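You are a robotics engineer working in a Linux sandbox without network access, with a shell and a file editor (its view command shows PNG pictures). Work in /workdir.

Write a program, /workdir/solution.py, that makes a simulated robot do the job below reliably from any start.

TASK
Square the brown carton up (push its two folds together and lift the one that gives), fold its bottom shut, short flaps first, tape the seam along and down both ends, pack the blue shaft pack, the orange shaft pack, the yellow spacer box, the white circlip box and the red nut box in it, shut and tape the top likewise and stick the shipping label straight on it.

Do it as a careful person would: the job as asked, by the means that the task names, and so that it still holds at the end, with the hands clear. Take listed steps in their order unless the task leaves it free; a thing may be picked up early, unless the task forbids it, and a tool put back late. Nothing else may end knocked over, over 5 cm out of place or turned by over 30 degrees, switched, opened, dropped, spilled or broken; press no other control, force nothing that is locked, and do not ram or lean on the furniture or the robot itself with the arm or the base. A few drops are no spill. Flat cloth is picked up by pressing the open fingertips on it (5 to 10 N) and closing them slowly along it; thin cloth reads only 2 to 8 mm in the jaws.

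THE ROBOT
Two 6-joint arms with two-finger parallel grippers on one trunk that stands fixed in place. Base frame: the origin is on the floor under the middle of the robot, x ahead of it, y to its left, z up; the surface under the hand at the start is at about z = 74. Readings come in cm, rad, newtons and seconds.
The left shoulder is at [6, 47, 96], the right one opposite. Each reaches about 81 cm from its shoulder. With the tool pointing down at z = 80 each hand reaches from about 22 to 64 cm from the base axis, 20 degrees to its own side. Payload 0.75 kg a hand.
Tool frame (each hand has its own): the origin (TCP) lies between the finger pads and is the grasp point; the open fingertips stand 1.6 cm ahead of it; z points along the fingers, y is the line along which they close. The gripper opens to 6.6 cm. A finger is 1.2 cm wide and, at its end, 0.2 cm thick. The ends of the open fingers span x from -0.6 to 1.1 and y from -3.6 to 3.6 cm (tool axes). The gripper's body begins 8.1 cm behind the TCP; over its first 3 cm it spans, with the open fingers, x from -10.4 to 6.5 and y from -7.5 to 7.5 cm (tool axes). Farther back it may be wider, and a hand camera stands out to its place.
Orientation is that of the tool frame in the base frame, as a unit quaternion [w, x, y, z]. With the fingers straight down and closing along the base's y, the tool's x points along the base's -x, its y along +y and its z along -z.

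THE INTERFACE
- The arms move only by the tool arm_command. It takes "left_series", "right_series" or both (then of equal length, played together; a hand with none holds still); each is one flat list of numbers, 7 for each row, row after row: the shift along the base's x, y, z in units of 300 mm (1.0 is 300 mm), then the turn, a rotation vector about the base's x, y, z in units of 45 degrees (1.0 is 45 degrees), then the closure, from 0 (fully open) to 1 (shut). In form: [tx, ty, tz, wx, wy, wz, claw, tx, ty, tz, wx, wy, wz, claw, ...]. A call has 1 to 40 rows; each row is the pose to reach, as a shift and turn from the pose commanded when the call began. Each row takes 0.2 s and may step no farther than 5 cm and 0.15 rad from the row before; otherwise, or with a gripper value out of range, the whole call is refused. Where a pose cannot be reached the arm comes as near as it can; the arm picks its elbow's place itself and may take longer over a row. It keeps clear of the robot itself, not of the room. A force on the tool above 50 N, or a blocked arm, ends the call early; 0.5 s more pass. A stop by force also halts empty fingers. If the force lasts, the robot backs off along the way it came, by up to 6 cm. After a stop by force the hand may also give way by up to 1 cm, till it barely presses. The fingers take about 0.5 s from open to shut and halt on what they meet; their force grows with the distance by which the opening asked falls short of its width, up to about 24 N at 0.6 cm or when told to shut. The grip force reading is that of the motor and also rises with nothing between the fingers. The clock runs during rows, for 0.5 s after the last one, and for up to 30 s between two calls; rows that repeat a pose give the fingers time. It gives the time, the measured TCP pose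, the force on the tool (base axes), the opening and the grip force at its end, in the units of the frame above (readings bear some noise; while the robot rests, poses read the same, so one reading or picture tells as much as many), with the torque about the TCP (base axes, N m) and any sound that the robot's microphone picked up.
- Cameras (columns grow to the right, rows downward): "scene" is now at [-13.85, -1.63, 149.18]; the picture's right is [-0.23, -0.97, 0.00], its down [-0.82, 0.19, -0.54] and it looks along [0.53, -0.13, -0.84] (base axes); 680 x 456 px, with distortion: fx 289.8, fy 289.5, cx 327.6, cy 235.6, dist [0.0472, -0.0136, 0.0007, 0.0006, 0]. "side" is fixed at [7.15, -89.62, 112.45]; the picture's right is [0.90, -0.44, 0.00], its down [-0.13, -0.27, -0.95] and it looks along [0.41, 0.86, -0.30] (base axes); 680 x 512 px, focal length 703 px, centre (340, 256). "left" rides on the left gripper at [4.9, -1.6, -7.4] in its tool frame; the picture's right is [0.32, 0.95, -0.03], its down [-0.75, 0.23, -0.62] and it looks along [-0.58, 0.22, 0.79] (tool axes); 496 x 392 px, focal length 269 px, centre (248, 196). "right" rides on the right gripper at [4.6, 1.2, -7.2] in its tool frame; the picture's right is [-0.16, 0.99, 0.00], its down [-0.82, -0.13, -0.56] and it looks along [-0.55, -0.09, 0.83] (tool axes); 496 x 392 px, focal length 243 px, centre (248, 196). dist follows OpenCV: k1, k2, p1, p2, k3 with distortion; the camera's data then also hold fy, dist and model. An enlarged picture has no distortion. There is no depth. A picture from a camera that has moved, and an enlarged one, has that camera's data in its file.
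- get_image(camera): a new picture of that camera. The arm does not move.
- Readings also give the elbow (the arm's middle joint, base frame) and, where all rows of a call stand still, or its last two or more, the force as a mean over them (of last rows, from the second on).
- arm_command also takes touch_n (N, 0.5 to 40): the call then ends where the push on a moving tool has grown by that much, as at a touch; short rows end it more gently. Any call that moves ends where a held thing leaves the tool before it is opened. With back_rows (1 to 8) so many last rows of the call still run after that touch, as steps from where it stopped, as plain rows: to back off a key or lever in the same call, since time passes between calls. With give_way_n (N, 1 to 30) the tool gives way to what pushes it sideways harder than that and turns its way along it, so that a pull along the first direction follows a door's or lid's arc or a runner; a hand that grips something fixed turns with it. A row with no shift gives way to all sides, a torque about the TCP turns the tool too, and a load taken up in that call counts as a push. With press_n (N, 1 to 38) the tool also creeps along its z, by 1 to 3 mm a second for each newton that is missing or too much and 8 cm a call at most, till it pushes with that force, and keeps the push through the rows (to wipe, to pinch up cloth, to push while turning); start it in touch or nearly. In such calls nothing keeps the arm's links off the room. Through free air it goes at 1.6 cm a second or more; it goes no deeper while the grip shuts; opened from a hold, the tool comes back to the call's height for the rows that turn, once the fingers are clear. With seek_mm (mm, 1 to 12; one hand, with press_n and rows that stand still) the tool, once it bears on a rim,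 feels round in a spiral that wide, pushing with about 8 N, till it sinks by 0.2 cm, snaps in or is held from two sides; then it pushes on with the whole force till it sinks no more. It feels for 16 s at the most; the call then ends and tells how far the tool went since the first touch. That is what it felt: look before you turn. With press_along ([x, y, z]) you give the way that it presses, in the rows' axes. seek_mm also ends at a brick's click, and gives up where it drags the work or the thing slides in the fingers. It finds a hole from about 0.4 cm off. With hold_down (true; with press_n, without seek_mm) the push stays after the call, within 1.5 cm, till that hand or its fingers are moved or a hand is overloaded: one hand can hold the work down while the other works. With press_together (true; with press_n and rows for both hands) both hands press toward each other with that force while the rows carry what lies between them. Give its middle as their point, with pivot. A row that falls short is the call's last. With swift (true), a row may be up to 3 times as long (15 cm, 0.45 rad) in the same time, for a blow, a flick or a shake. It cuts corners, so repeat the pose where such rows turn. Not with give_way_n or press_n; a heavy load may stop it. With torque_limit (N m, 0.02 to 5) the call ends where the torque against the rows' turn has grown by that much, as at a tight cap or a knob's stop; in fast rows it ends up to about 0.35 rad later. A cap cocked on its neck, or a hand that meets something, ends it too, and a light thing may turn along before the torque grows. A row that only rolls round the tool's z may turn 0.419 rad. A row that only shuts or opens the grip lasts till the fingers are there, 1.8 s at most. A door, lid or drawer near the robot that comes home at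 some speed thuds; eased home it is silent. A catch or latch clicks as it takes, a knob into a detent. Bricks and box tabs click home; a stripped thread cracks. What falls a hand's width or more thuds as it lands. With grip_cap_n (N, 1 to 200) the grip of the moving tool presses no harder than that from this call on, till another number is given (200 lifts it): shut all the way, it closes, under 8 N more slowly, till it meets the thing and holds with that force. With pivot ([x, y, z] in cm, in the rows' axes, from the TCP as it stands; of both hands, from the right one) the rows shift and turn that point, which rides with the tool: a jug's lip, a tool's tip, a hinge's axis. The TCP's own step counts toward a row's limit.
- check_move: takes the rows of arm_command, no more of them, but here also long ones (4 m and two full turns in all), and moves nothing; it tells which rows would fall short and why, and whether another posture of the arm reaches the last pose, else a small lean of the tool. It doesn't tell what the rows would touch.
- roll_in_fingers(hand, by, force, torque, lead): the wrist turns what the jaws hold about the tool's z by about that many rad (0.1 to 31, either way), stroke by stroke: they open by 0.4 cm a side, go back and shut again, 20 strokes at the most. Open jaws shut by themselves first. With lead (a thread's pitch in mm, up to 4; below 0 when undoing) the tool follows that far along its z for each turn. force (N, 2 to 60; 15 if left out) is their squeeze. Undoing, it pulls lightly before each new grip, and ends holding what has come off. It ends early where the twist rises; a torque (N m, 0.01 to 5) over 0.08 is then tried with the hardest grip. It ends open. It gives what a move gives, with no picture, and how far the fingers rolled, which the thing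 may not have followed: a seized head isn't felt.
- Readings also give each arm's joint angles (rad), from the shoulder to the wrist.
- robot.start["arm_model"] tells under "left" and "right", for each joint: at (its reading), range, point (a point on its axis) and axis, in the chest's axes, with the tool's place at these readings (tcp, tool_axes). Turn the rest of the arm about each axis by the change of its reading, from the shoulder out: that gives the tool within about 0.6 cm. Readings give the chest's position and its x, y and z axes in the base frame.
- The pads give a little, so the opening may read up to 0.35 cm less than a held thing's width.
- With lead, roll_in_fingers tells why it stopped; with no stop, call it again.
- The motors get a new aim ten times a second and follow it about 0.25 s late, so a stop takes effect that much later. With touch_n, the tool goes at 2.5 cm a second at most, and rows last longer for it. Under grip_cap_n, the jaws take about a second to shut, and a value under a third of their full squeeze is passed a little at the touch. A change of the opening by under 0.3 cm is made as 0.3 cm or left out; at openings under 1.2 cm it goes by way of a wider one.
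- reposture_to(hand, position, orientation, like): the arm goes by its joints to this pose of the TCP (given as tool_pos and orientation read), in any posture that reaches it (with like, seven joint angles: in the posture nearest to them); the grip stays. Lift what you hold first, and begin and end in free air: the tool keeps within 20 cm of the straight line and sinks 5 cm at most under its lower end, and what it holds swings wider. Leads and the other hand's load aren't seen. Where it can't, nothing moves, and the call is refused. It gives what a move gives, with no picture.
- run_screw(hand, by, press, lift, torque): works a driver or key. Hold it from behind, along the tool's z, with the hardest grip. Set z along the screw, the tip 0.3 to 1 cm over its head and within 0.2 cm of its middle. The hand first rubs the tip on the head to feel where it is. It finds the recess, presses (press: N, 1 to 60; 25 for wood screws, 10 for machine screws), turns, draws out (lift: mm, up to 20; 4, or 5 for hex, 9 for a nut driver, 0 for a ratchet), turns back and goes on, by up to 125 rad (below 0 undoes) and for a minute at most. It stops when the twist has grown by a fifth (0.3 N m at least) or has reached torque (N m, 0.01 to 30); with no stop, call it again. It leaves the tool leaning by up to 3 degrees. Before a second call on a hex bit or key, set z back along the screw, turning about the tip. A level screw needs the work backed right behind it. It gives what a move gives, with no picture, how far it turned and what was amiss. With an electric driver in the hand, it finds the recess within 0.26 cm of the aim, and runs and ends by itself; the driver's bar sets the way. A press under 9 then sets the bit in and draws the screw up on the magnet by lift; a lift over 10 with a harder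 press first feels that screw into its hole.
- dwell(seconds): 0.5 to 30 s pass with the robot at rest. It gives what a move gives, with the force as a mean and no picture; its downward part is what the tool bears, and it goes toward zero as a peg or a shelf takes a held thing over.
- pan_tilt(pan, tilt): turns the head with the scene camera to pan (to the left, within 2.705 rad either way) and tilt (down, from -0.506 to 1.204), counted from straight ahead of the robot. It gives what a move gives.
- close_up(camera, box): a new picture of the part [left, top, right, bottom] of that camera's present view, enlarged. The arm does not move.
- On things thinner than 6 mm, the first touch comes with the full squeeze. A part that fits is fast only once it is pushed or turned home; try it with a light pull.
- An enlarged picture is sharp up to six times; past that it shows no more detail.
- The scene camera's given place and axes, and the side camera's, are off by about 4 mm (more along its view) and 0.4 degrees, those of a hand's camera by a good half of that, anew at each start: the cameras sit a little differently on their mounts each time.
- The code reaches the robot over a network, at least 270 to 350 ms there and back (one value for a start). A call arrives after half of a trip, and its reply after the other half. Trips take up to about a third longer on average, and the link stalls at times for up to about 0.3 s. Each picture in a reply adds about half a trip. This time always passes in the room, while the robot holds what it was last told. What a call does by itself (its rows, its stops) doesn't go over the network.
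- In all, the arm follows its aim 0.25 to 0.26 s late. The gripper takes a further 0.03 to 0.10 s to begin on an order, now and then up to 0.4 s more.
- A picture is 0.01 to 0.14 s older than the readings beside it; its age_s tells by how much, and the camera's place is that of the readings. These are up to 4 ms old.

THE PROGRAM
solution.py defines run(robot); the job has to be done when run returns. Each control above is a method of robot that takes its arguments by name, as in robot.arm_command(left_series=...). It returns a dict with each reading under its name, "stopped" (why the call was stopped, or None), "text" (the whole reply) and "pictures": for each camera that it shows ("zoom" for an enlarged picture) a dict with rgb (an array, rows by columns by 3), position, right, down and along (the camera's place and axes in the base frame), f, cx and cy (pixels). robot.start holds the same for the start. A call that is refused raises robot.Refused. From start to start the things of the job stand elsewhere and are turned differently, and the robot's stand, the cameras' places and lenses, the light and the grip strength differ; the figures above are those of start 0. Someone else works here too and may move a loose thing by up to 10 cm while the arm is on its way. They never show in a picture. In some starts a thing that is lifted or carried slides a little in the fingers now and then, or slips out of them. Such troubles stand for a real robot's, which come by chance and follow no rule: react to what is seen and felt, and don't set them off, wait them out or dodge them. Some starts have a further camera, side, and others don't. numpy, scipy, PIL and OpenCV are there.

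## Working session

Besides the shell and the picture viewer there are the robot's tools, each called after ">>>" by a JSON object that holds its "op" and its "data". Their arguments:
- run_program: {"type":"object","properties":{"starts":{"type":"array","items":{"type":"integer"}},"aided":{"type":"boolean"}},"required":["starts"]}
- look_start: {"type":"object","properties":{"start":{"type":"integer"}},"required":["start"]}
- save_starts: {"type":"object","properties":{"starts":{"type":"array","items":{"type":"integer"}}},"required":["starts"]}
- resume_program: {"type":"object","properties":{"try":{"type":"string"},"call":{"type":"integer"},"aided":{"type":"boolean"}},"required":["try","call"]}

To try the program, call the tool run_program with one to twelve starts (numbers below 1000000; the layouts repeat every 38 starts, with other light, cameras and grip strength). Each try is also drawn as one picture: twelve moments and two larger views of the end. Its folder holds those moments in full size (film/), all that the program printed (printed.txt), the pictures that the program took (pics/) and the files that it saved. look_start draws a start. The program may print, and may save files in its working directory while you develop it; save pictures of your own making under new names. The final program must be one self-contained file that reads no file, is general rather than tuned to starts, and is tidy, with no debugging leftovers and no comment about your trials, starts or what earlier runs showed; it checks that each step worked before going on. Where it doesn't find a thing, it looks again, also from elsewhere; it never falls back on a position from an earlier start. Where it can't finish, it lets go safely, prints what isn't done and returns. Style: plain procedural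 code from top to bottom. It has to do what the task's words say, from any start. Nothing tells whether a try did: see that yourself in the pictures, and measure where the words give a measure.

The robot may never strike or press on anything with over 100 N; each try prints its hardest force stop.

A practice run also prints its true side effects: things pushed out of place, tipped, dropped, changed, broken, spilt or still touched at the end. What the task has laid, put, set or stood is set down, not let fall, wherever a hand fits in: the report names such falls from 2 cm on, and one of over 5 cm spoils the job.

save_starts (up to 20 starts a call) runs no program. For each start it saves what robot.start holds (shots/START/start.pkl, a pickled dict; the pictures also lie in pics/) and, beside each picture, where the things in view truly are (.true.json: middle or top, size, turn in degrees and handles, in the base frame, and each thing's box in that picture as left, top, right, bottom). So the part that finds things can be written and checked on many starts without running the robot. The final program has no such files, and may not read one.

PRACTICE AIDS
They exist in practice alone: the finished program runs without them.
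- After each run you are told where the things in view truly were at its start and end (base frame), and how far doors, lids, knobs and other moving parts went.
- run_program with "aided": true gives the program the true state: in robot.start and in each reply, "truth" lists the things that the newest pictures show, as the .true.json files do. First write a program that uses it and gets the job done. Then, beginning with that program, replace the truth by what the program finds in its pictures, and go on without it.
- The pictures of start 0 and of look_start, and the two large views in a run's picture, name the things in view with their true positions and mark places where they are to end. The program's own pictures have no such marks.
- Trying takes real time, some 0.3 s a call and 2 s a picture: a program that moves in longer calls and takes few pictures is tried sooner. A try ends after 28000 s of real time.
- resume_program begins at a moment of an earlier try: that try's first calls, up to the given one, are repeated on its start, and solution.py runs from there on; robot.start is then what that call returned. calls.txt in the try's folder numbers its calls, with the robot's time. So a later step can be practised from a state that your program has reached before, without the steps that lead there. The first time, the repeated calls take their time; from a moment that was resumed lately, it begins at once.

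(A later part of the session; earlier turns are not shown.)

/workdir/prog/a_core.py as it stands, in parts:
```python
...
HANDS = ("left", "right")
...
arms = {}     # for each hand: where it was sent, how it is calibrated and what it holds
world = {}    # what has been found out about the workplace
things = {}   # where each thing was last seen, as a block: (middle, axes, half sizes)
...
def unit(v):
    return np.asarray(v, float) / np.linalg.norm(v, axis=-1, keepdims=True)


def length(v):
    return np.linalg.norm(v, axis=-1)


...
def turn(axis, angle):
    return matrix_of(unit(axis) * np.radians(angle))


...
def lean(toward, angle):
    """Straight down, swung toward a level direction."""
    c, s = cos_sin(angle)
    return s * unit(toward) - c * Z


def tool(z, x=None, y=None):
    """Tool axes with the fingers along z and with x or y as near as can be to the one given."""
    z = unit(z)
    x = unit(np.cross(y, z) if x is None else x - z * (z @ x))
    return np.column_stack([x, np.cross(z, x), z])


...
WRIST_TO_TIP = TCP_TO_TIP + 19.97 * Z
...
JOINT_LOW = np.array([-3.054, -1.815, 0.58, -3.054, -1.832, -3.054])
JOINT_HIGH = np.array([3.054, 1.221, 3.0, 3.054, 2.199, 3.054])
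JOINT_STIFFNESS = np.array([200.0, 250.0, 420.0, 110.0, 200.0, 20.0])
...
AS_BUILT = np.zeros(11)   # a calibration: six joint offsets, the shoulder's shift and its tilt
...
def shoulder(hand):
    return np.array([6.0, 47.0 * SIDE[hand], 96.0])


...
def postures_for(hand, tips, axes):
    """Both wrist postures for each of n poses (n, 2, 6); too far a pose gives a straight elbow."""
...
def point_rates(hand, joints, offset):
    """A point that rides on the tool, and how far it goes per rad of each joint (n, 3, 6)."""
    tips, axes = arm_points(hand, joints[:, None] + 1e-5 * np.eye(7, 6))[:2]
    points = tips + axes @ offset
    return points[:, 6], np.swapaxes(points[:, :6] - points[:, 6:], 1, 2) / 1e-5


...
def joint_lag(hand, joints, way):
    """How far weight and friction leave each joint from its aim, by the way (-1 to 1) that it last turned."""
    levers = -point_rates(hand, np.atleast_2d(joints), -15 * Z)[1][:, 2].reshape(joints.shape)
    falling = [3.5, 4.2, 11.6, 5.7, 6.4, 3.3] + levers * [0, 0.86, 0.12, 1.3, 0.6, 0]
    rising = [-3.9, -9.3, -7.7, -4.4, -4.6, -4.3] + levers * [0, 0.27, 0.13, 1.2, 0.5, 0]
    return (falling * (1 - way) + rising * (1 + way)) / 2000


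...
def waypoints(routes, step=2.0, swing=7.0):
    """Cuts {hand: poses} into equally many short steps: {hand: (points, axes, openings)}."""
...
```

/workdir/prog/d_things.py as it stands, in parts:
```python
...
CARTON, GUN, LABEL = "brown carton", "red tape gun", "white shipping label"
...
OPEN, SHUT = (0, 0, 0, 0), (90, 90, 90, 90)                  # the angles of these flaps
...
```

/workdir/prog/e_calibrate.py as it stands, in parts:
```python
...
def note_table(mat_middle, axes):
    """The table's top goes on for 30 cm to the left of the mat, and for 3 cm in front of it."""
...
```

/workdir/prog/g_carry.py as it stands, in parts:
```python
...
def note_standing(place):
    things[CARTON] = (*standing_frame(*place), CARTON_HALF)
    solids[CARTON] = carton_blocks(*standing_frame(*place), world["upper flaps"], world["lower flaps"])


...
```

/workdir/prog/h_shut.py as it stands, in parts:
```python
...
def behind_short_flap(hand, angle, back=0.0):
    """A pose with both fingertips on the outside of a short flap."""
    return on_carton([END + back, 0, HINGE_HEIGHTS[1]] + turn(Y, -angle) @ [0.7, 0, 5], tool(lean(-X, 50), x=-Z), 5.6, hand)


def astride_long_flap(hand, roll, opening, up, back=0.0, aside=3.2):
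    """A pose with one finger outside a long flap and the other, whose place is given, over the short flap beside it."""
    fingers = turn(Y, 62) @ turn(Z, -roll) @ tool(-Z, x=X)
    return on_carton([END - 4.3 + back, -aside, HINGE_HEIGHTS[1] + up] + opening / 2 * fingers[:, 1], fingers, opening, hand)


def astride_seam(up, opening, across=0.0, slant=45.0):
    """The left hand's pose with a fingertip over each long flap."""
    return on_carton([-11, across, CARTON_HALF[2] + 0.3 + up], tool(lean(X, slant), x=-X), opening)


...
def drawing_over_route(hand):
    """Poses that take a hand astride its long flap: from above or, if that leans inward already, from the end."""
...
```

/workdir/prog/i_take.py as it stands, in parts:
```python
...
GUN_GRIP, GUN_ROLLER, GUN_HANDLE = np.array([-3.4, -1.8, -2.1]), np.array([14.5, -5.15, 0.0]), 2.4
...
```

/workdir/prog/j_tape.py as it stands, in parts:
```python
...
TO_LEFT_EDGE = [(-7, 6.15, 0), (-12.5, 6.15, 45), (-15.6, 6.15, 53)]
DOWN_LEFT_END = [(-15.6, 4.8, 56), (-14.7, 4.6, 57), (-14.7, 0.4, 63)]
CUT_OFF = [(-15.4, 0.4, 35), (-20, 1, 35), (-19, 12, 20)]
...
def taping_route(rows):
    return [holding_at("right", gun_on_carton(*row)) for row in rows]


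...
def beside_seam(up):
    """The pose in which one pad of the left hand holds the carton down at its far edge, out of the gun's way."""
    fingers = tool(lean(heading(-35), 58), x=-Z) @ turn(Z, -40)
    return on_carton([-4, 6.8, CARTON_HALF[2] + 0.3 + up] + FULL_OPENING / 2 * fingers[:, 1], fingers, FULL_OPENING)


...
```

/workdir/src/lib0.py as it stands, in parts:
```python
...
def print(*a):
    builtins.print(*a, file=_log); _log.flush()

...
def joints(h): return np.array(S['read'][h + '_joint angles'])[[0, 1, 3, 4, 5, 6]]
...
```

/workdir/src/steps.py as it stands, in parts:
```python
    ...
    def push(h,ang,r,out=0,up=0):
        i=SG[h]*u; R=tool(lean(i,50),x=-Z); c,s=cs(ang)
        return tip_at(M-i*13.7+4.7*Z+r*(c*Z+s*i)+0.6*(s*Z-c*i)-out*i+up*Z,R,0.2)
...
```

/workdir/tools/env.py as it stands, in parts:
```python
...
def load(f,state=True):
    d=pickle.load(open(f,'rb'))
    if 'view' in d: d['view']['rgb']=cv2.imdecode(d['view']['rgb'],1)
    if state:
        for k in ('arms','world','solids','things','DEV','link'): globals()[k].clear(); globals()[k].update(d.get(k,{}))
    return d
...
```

View /workdir/v/a.png

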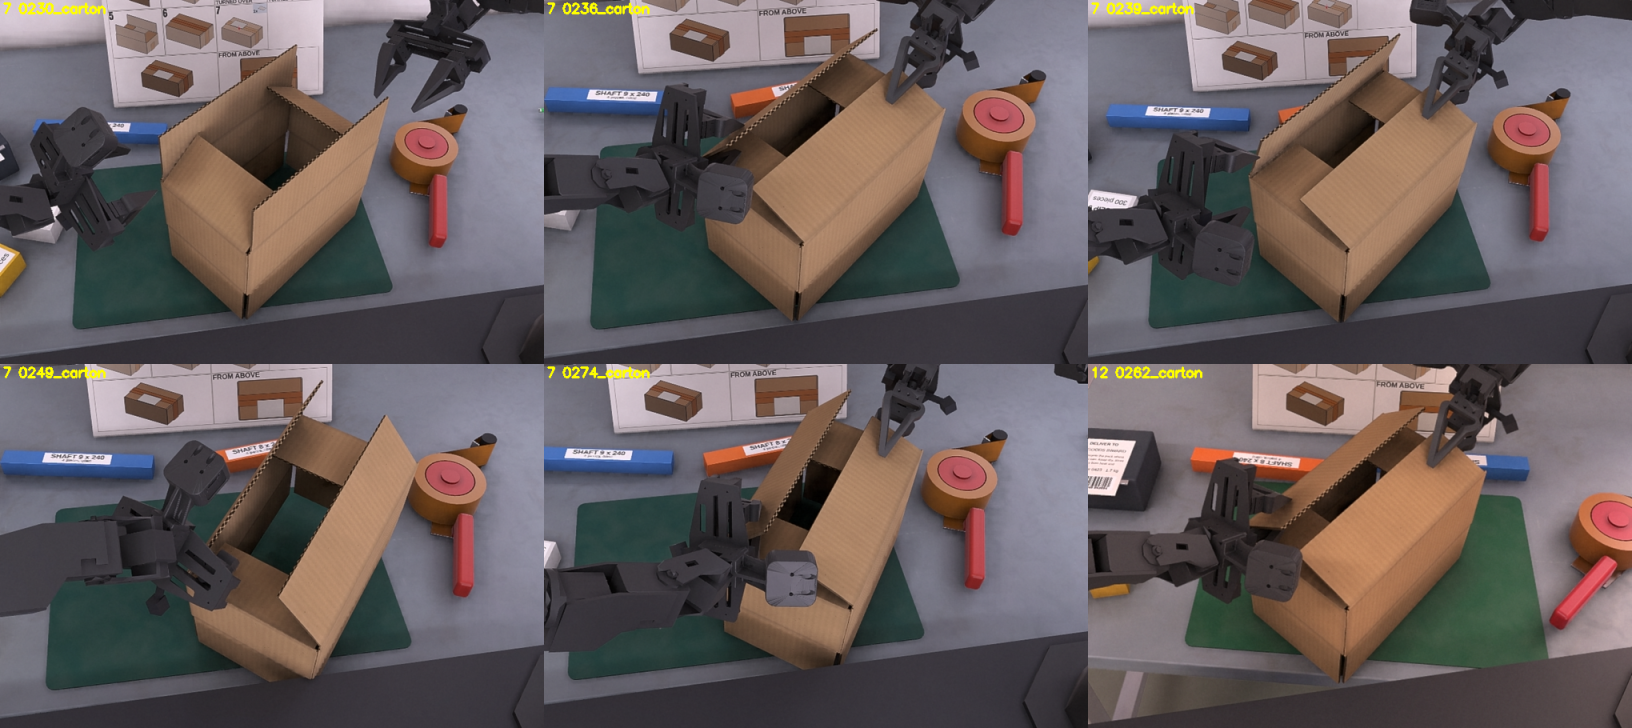

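```bash
cd /workdir; cat > /tmp/t.py <<'E'
exec(open('/workdir/tools/env.py').read())
load('runs/088_start12/view_0287_held.pkl')
for h in HANDS: arms[h]['calibration']=AS_BUILT
world['table']=74.0
def reach(hand,poses):
    # cm of spare wrist reach, and other joints' margin
    p,a,_=waypoints({hand:poses+poses[-1:]},3.0,10.0)[hand]; d=length(p-a@WRIST_TO_TIP-shoulder(hand)); o=postures_for(hand,p,a)
    m=np.minimum(o-JOINT_LOW,JOINT_HIGH-o)[...,[0,1,3,4,5]].min(-1).max(1)
    return '%5.1f/%4.2f'%(59.35-d.max(),m.min())
arms['right']['grip']=(GUN_GRIP,tool(lean(X,47),x=X)); world['upper flaps']=OPEN
print('tapeL tapeR | forkR creaseR | forkL creaseL astride beside')
for W in ([37.5,-15,-52.5],[37.5,-16.5,-52.5],[37.5,-18,-52.5],[37.5,-17,-49],[37.5,-17,-56],[40,-17,-52.5],[42,-17,-52.5],[37.5,-19,-56]):
  for lower in (OPEN,SHUT):
    world['lower flaps']=lower; note_standing(W)
    ex=lambda h:[astride_long_flap(h,80,4.5,1.2,8)]
    cr=lambda h:[behind_short_flap(h,-20,3),behind_short_flap(h,110),behind_short_flap(h,45,7)]
    print(W,'B' if lower==OPEN else 'T',reach('right',taping_route(TO_LEFT_EDGE+DOWN_LEFT_END+CUT_OFF)),reach('right',taping_route([(19,9,-50),(17.5,0.4,-50),(14.7,7,-45),(13,7,-15)])),'|',
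      reach('right',drawing_over_route('right')+ex('right')),reach('right',cr('right')),'|',reach('left',drawing_over_route('left')+ex('left')),reach('left',cr('left')),
      reach('left',[astride_seam(10,6,3.5),astride_seam(0,5),astride_seam(0,5,0,17)]),reach('left',[beside_seam(4),beside_seam(0)]))
m=json.load(open('tools/mats.json')); xs=[]
for k,v in m.items(): note_table(np.array([*v[:2],74]),turn(Z,v[2])); xs.append(world['taping place'][0])
print(np.sort(xs))
E
python3 /tmp/t.py
```

```text
tapeL tapeR | forkR creaseR | forkL creaseL astride beside
[37.5, -15, -52.5] B  -1.0/0.17   3.9/0.59 |   8.1/0.31   4.2/0.31 |  15.9/0.81  13.4/0.74   3.6/0.57   7.6/0.54
[37.5, -15, -52.5] T   0.3/0.11   6.1/0.48 |   8.9/0.45   5.7/0.45 |  16.8/0.63  14.3/0.60   5.6/0.50   8.6/0.40
[37.5, -16.5, -52.5] B   0.4/0.29   3.5/0.58 |   8.1/0.29   4.3/0.30 |  14.5/0.77  12.0/0.70   2.3/0.50   6.6/0.50
[37.5, -16.5, -52.5] T   1.8/0.20   5.7/0.46 |   8.9/0.43   5.8/0.45 |  15.5/0.60  12.9/0.56   4.2/0.45   7.6/0.37
[37.5, -18, -52.5] B   1.8/0.37   3.1/0.57 |   8.1/0.26   4.3/0.28 |  13.2/0.74  10.6/0.66   1.0/0.42   5.5/0.47
[37.5, -18, -52.5] T   3.3/0.27   5.3/0.45 |   8.9/0.41   5.9/0.43 |  14.1/0.57  11.4/0.52   2.9/0.39   6.5/0.33
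[37.5, -17, -49] B   2.8/0.42   1.2/0.47 |   6.3/0.22   2.6/0.22 |  13.8/0.76  11.0/0.67   1.6/0.46   7.5/0.54
[37.5, -17, -49] T   4.4/0.32   3.4/0.38 |   7.1/0.36   4.1/0.37 |  14.8/0.59  11.9/0.53   3.5/0.42   8.5/0.40
[37.5, -17, -56] B  -1.1/0.16   5.6/0.65 |   9.9/0.33   6.0/0.36 |  14.2/0.76  11.9/0.70   2.1/0.49   4.9/0.44
[37.5, -17, -56] T   0.3/0.10   7.9/0.53 |  10.8/0.48   7.6/0.51 |  15.1/0.59  12.8/0.56   4.0/0.44   5.9/0.31
[40, -17, -52.5] B   1.0/0.33   1.1/0.46 |   5.6/0.24   1.9/0.22 |  13.0/0.73  10.6/0.66   0.9/0.42   4.5/0.43
[40, -17, -52.5] T   2.4/0.23   3.3/0.38 |   6.4/0.37   3.3/0.35 |  14.0/0.56  11.5/0.52   2.8/0.38   5.5/0.30
[42, -17, -52.5] B   1.0/0.33  -0.7/0.31 |   3.7/0.20  -0.1/0.13 |  12.1/0.70   9.8/0.64   0.1/0.36   3.1/0.37
[42, -17, -52.5] T   2.5/0.23   1.4/0.30 |   4.4/0.31   1.4/0.25 |  13.0/0.54  10.6/0.50   1.9/0.34   4.0/0.24
[37.5, -19, -56] B   0.8/0.31   4.9/0.61 |   9.8/0.30   6.0/0.33 |  12.4/0.71  10.1/0.64   0.4/0.38   3.5/0.39
[37.5, -19, -56] T   2.2/0.22   7.2/0.51 |  10.7/0.45   7.6/0.49 |  13.3/0.55  10.9/0.51   2.2/0.35   4.4/0.26
[37.5  37.5  37.5  37.5  37.5  37.5  37.5  37.5  37.5  37.5  37.5  37.5  37.5  37.5  37.5  37.5  37.5  37.5  37.5  37.5  37.5  37.5  37.5  37.5  37.5  37.5  37.5  37.5  37.5  37.5  37.5  37.5  37.5  37.5  37.5  37.5
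 37.5  39.27]
```

```bash
cd /workdir; cat > /tmp/t.py <<'E'
exec(open('/workdir/tools/env.py').read())
for run,v,calls in (('088_start12',287,(292,294,296,299,301,311,313,315,318,320,371,373,525,527,599,601)),('088_start23',293,(298,300,303,305,315,317,319,320,322,324,577,579))):
  load(f'runs/{run}/view_{v:04d}_held.pkl'); u=things[CARTON][1][:,0]
  for l in open(f'runs/{run}/joints.txt'):
    r=json.loads(l)
    if r[0] in calls and r[1]=='right':
        row=np.array(r[2]); q=np.array(r[3]); push=row[18:21]
        if length(push)<1: continue
        J=point_rates('right',row[None,6:12],arms['right']['working point'])[1][0]; d=unit(push)
        C=(d@J)**2/100/JOINT_STIFFNESS
        tq=(row[:6]+joint_lag('right',row[6:12],row[12:18])-q)*JOINT_STIFFNESS*100-3.5*point_rates('right',row[None,6:12],arms['right']['weight point'])[1][0,2]
        print(r[0],'push',push@things[CARTON][1],'cm',(C*length(push)).round(2),(C.sum()*length(push)).round(2),'Fread',(np.array(r[4])@-d).round(1),'F by joint',(tq/(d@J)).round(1),'lever',(d@J).round(0))
E
python3 /tmp/t.py
```

```text
292 push [-7.   -0.07  0.  ] cm [0.56 0.01 0.09 0.26 0.17 0.73] 1.82 Fread 12.4 F by joint [ 4.4 -0.7 -6.9  6.1 10.3  4.1] lever [40.  5. 23. 20. 22. 14.]
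294 push [-7.   -0.07  0.  ] cm [0.56 0.01 0.09 0.26 0.17 0.73] 1.82 Fread 10.5 F by joint [  5.3 -17.7   8.2   7.3   6.3   2.9] lever [40.  5. 23. 20. 22. 14.]
296 push [-7.   -0.07  0.  ] cm [0.56 0.   0.05 0.38 0.13 0.79] 1.9 Fread 0.7 F by joint [  -0.9 -450.5   38.5    3.2   -3.3   -1. ] lever [40.  0. 18. 24. 19. 15.]
299 push [ 0.  0. -7.] cm [0.   0.41 0.16 0.12 0.   0.14] 0.83 Fread 6.0 F by joint [-3108.2    11.5     5.     11.4   121.2    11.7] lever [  0.  38.  31. -14.   1.  -6.]
301 push [ 0.  0. -7.] cm [0.   0.41 0.21 0.11 0.01 0.14] 0.87 Fread 5.3 F by joint [122.2   7.5   2.5   3.3  12.3   5.4] lever [  0.  38.  36. -13.   5.  -6.]
311 push [ 0.  0. -7.] cm [0.   0.41 0.06 0.26 0.01 0.39] 1.13 Fread -5.8 F by joint [8921.4    2.6   -1.3    5.3    0.8    2.2] lever [-0. 38. 18. 20. -6. 11.]
313 push [ 0.  0. -7.] cm [0.   0.41 0.06 0.26 0.01 0.39] 1.13 Fread 7.8 F by joint [93489.6     3.1    20.9    13.      4.9     6.2] lever [-0. 38. 18. 20. -6. 11.]
315 push [ 0.  0. -7.] cm [0.   0.43 0.03 0.29 0.01 0.53] 1.28 Fread -8.6 F by joint [9262.8    5.6  -43.1   -2.8  -21.1   -2.3] lever [-0. 39. 14. 21. -6. 12.]
318 push [7.   0.11 0.  ] cm [0.55 0.   0.05 0.07 0.07 0.37] 1.12 Fread 15.0 F by joint [  4.2  -4.  -32.   10.5  18.5   7.3] lever [-40.   3.  18. -10.  15. -10.]
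320 push [7.   0.11 0.  ] cm [0.55 0.01 0.06 0.03 0.07 0.28] 1.0 Fread -12.5 F by joint [  4.3  28.3 -21.8  10.5  11.9   5.5] lever [-40.   7.  19.  -7.  14.  -9.]
371 push [-7.   -0.16  0.  ] cm [0.56 0.01 0.09 0.25 0.17 0.73] 1.81 Fread 11.8 F by joint [ 4.1 -4.6 -1.   8.2  7.3  3.2] lever [40.  5. 23. 20. 22. 14.]
373 push [-7.   -0.16  0.  ] cm [0.56 0.01 0.09 0.26 0.17 0.73] 1.81 Fread 14.1 F by joint [  4.4 -17.3   8.2   8.4   5.2   3.3] lever [40.  5. 23. 20. 22. 14.]
525 push [-9.   -0.22  0.  ] cm [0.74 0.01 0.11 0.32 0.22 0.94] 2.34 Fread 11.4 F by joint [  4.8   5.1 -12.8   8.5  10.6   4.5] lever [40.  5. 23. 20. 22. 14.]
527 push [-9.   -0.22  0.  ] cm [0.74 0.01 0.11 0.33 0.22 0.94] 2.34 Fread 13.5 F by joint [  7.9 -21.    3.7   7.9   5.4   4.6] lever [40.  5. 23. 20. 22. 14.]
599 push [-11.    -0.25   0.  ] cm [0.88 0.01 0.13 0.41 0.26 1.15] 2.85 Fread 11.7 F by joint [ 4.2  2.1 -6.9 11.5 11.3  3.6] lever [40.  5. 23. 20. 22. 14.]
601 push [-11.    -0.25   0.  ] cm [0.88 0.01 0.13 0.42 0.26 1.15] 2.85 Fread 14.7 F by joint [  6.9 -14.1   4.7  10.9  11.    4.2] lever [40.  4. 22. 21. 22. 14.]
298 push [-7.   -0.07  0.  ] cm [0.64 0.01 0.09 0.17 0.23 0.72] 1.86 Fread 13.7 F by joint [ 4.6 -3.4  2.   7.2  8.2  5.6] lever [43.  6. 24. 16. 26. 14.]
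300 push [-7.   -0.07  0.  ] cm [0.64 0.   0.06 0.3  0.18 0.77] 1.96 Fread 1.8 F by joint [ -0.  -71.3   8.2   2.8  -0.6  -0.1] lever [43.  1. 19. 22. 23. 15.]
303 push [ 0.  0. -7.] cm [0.   0.46 0.21 0.16 0.   0.15] 0.98 Fread 6.2 F by joint [-3966.9    10.2     5.     15.5     3.7    12.8] lever [  0.  41.  35. -16.   2.  -7.]
305 push [ 0.  0. -7.] cm [0.   0.48 0.28 0.1  0.03 0.15] 1.03 Fread 4.5 F by joint [2097.2    8.1    7.5    3.3   -0.1    3.5] lever [  0.  41.  41. -13.   9.  -7.]
315 push [ 0.  0. -7.] cm [0.   0.45 0.08 0.34 0.01 0.36] 1.24 Fread -3.8 F by joint [-457.6    5.7  -11.1    5.8    4.4    4.2] lever [ 0. 40. 22. 23. -6. 10.]
317 push [ 0.  0. -7.] cm [0.   0.45 0.08 0.34 0.01 0.36] 1.24 Fread 7.7 F by joint [-5924.6     7.2     0.1    11.     18.9     6.9] lever [ 0. 40. 22. 23. -6. 10.]
319 push [ 0.  0. -7.] cm [0.   0.47 0.05 0.37 0.01 0.49] 1.4 Fread -7.3 F by joint [-790.1   -0.4   -9.9    0.8    1.    -1.8] lever [ 0. 41. 18. 24. -6. 12.]
322 push [7.  0.1 0. ] cm [0.64 0.   0.07 0.04 0.13 0.4 ] 1.28 Fread 13.4 F by joint [  5.4  -9.  -13.7  10.   12.1   9.2] lever [-43.   4.  20.  -8.  19. -11.]
324 push [7.  0.1 0. ] cm [0.64 0.02 0.07 0.01 0.12 0.31] 1.17 Fread -12.9 F by joint [  3.6 -16.   26.8  28.6   2.6   5.3] lever [-43.   8.  21.  -4.  18.  -9.]
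577 push [-7.  -0.1  0. ] cm [0.61 0.03 0.12 0.12 0.25 0.71] 1.83 Fread 12.6 F by joint [ 6.2  9.1 -4.9  5.1 12.5  5.9] lever [42. 10. 27. 14. 26. 14.]
579 push [-7.  -0.1  0. ] cm [0.61 0.01 0.08 0.24 0.21 0.77] 1.92 Fread 0.5 F by joint [  0.4 -17.    4.9   5.9  -1.2  -0.8] lever [42.  5. 22. 20. 25. 15.]
```

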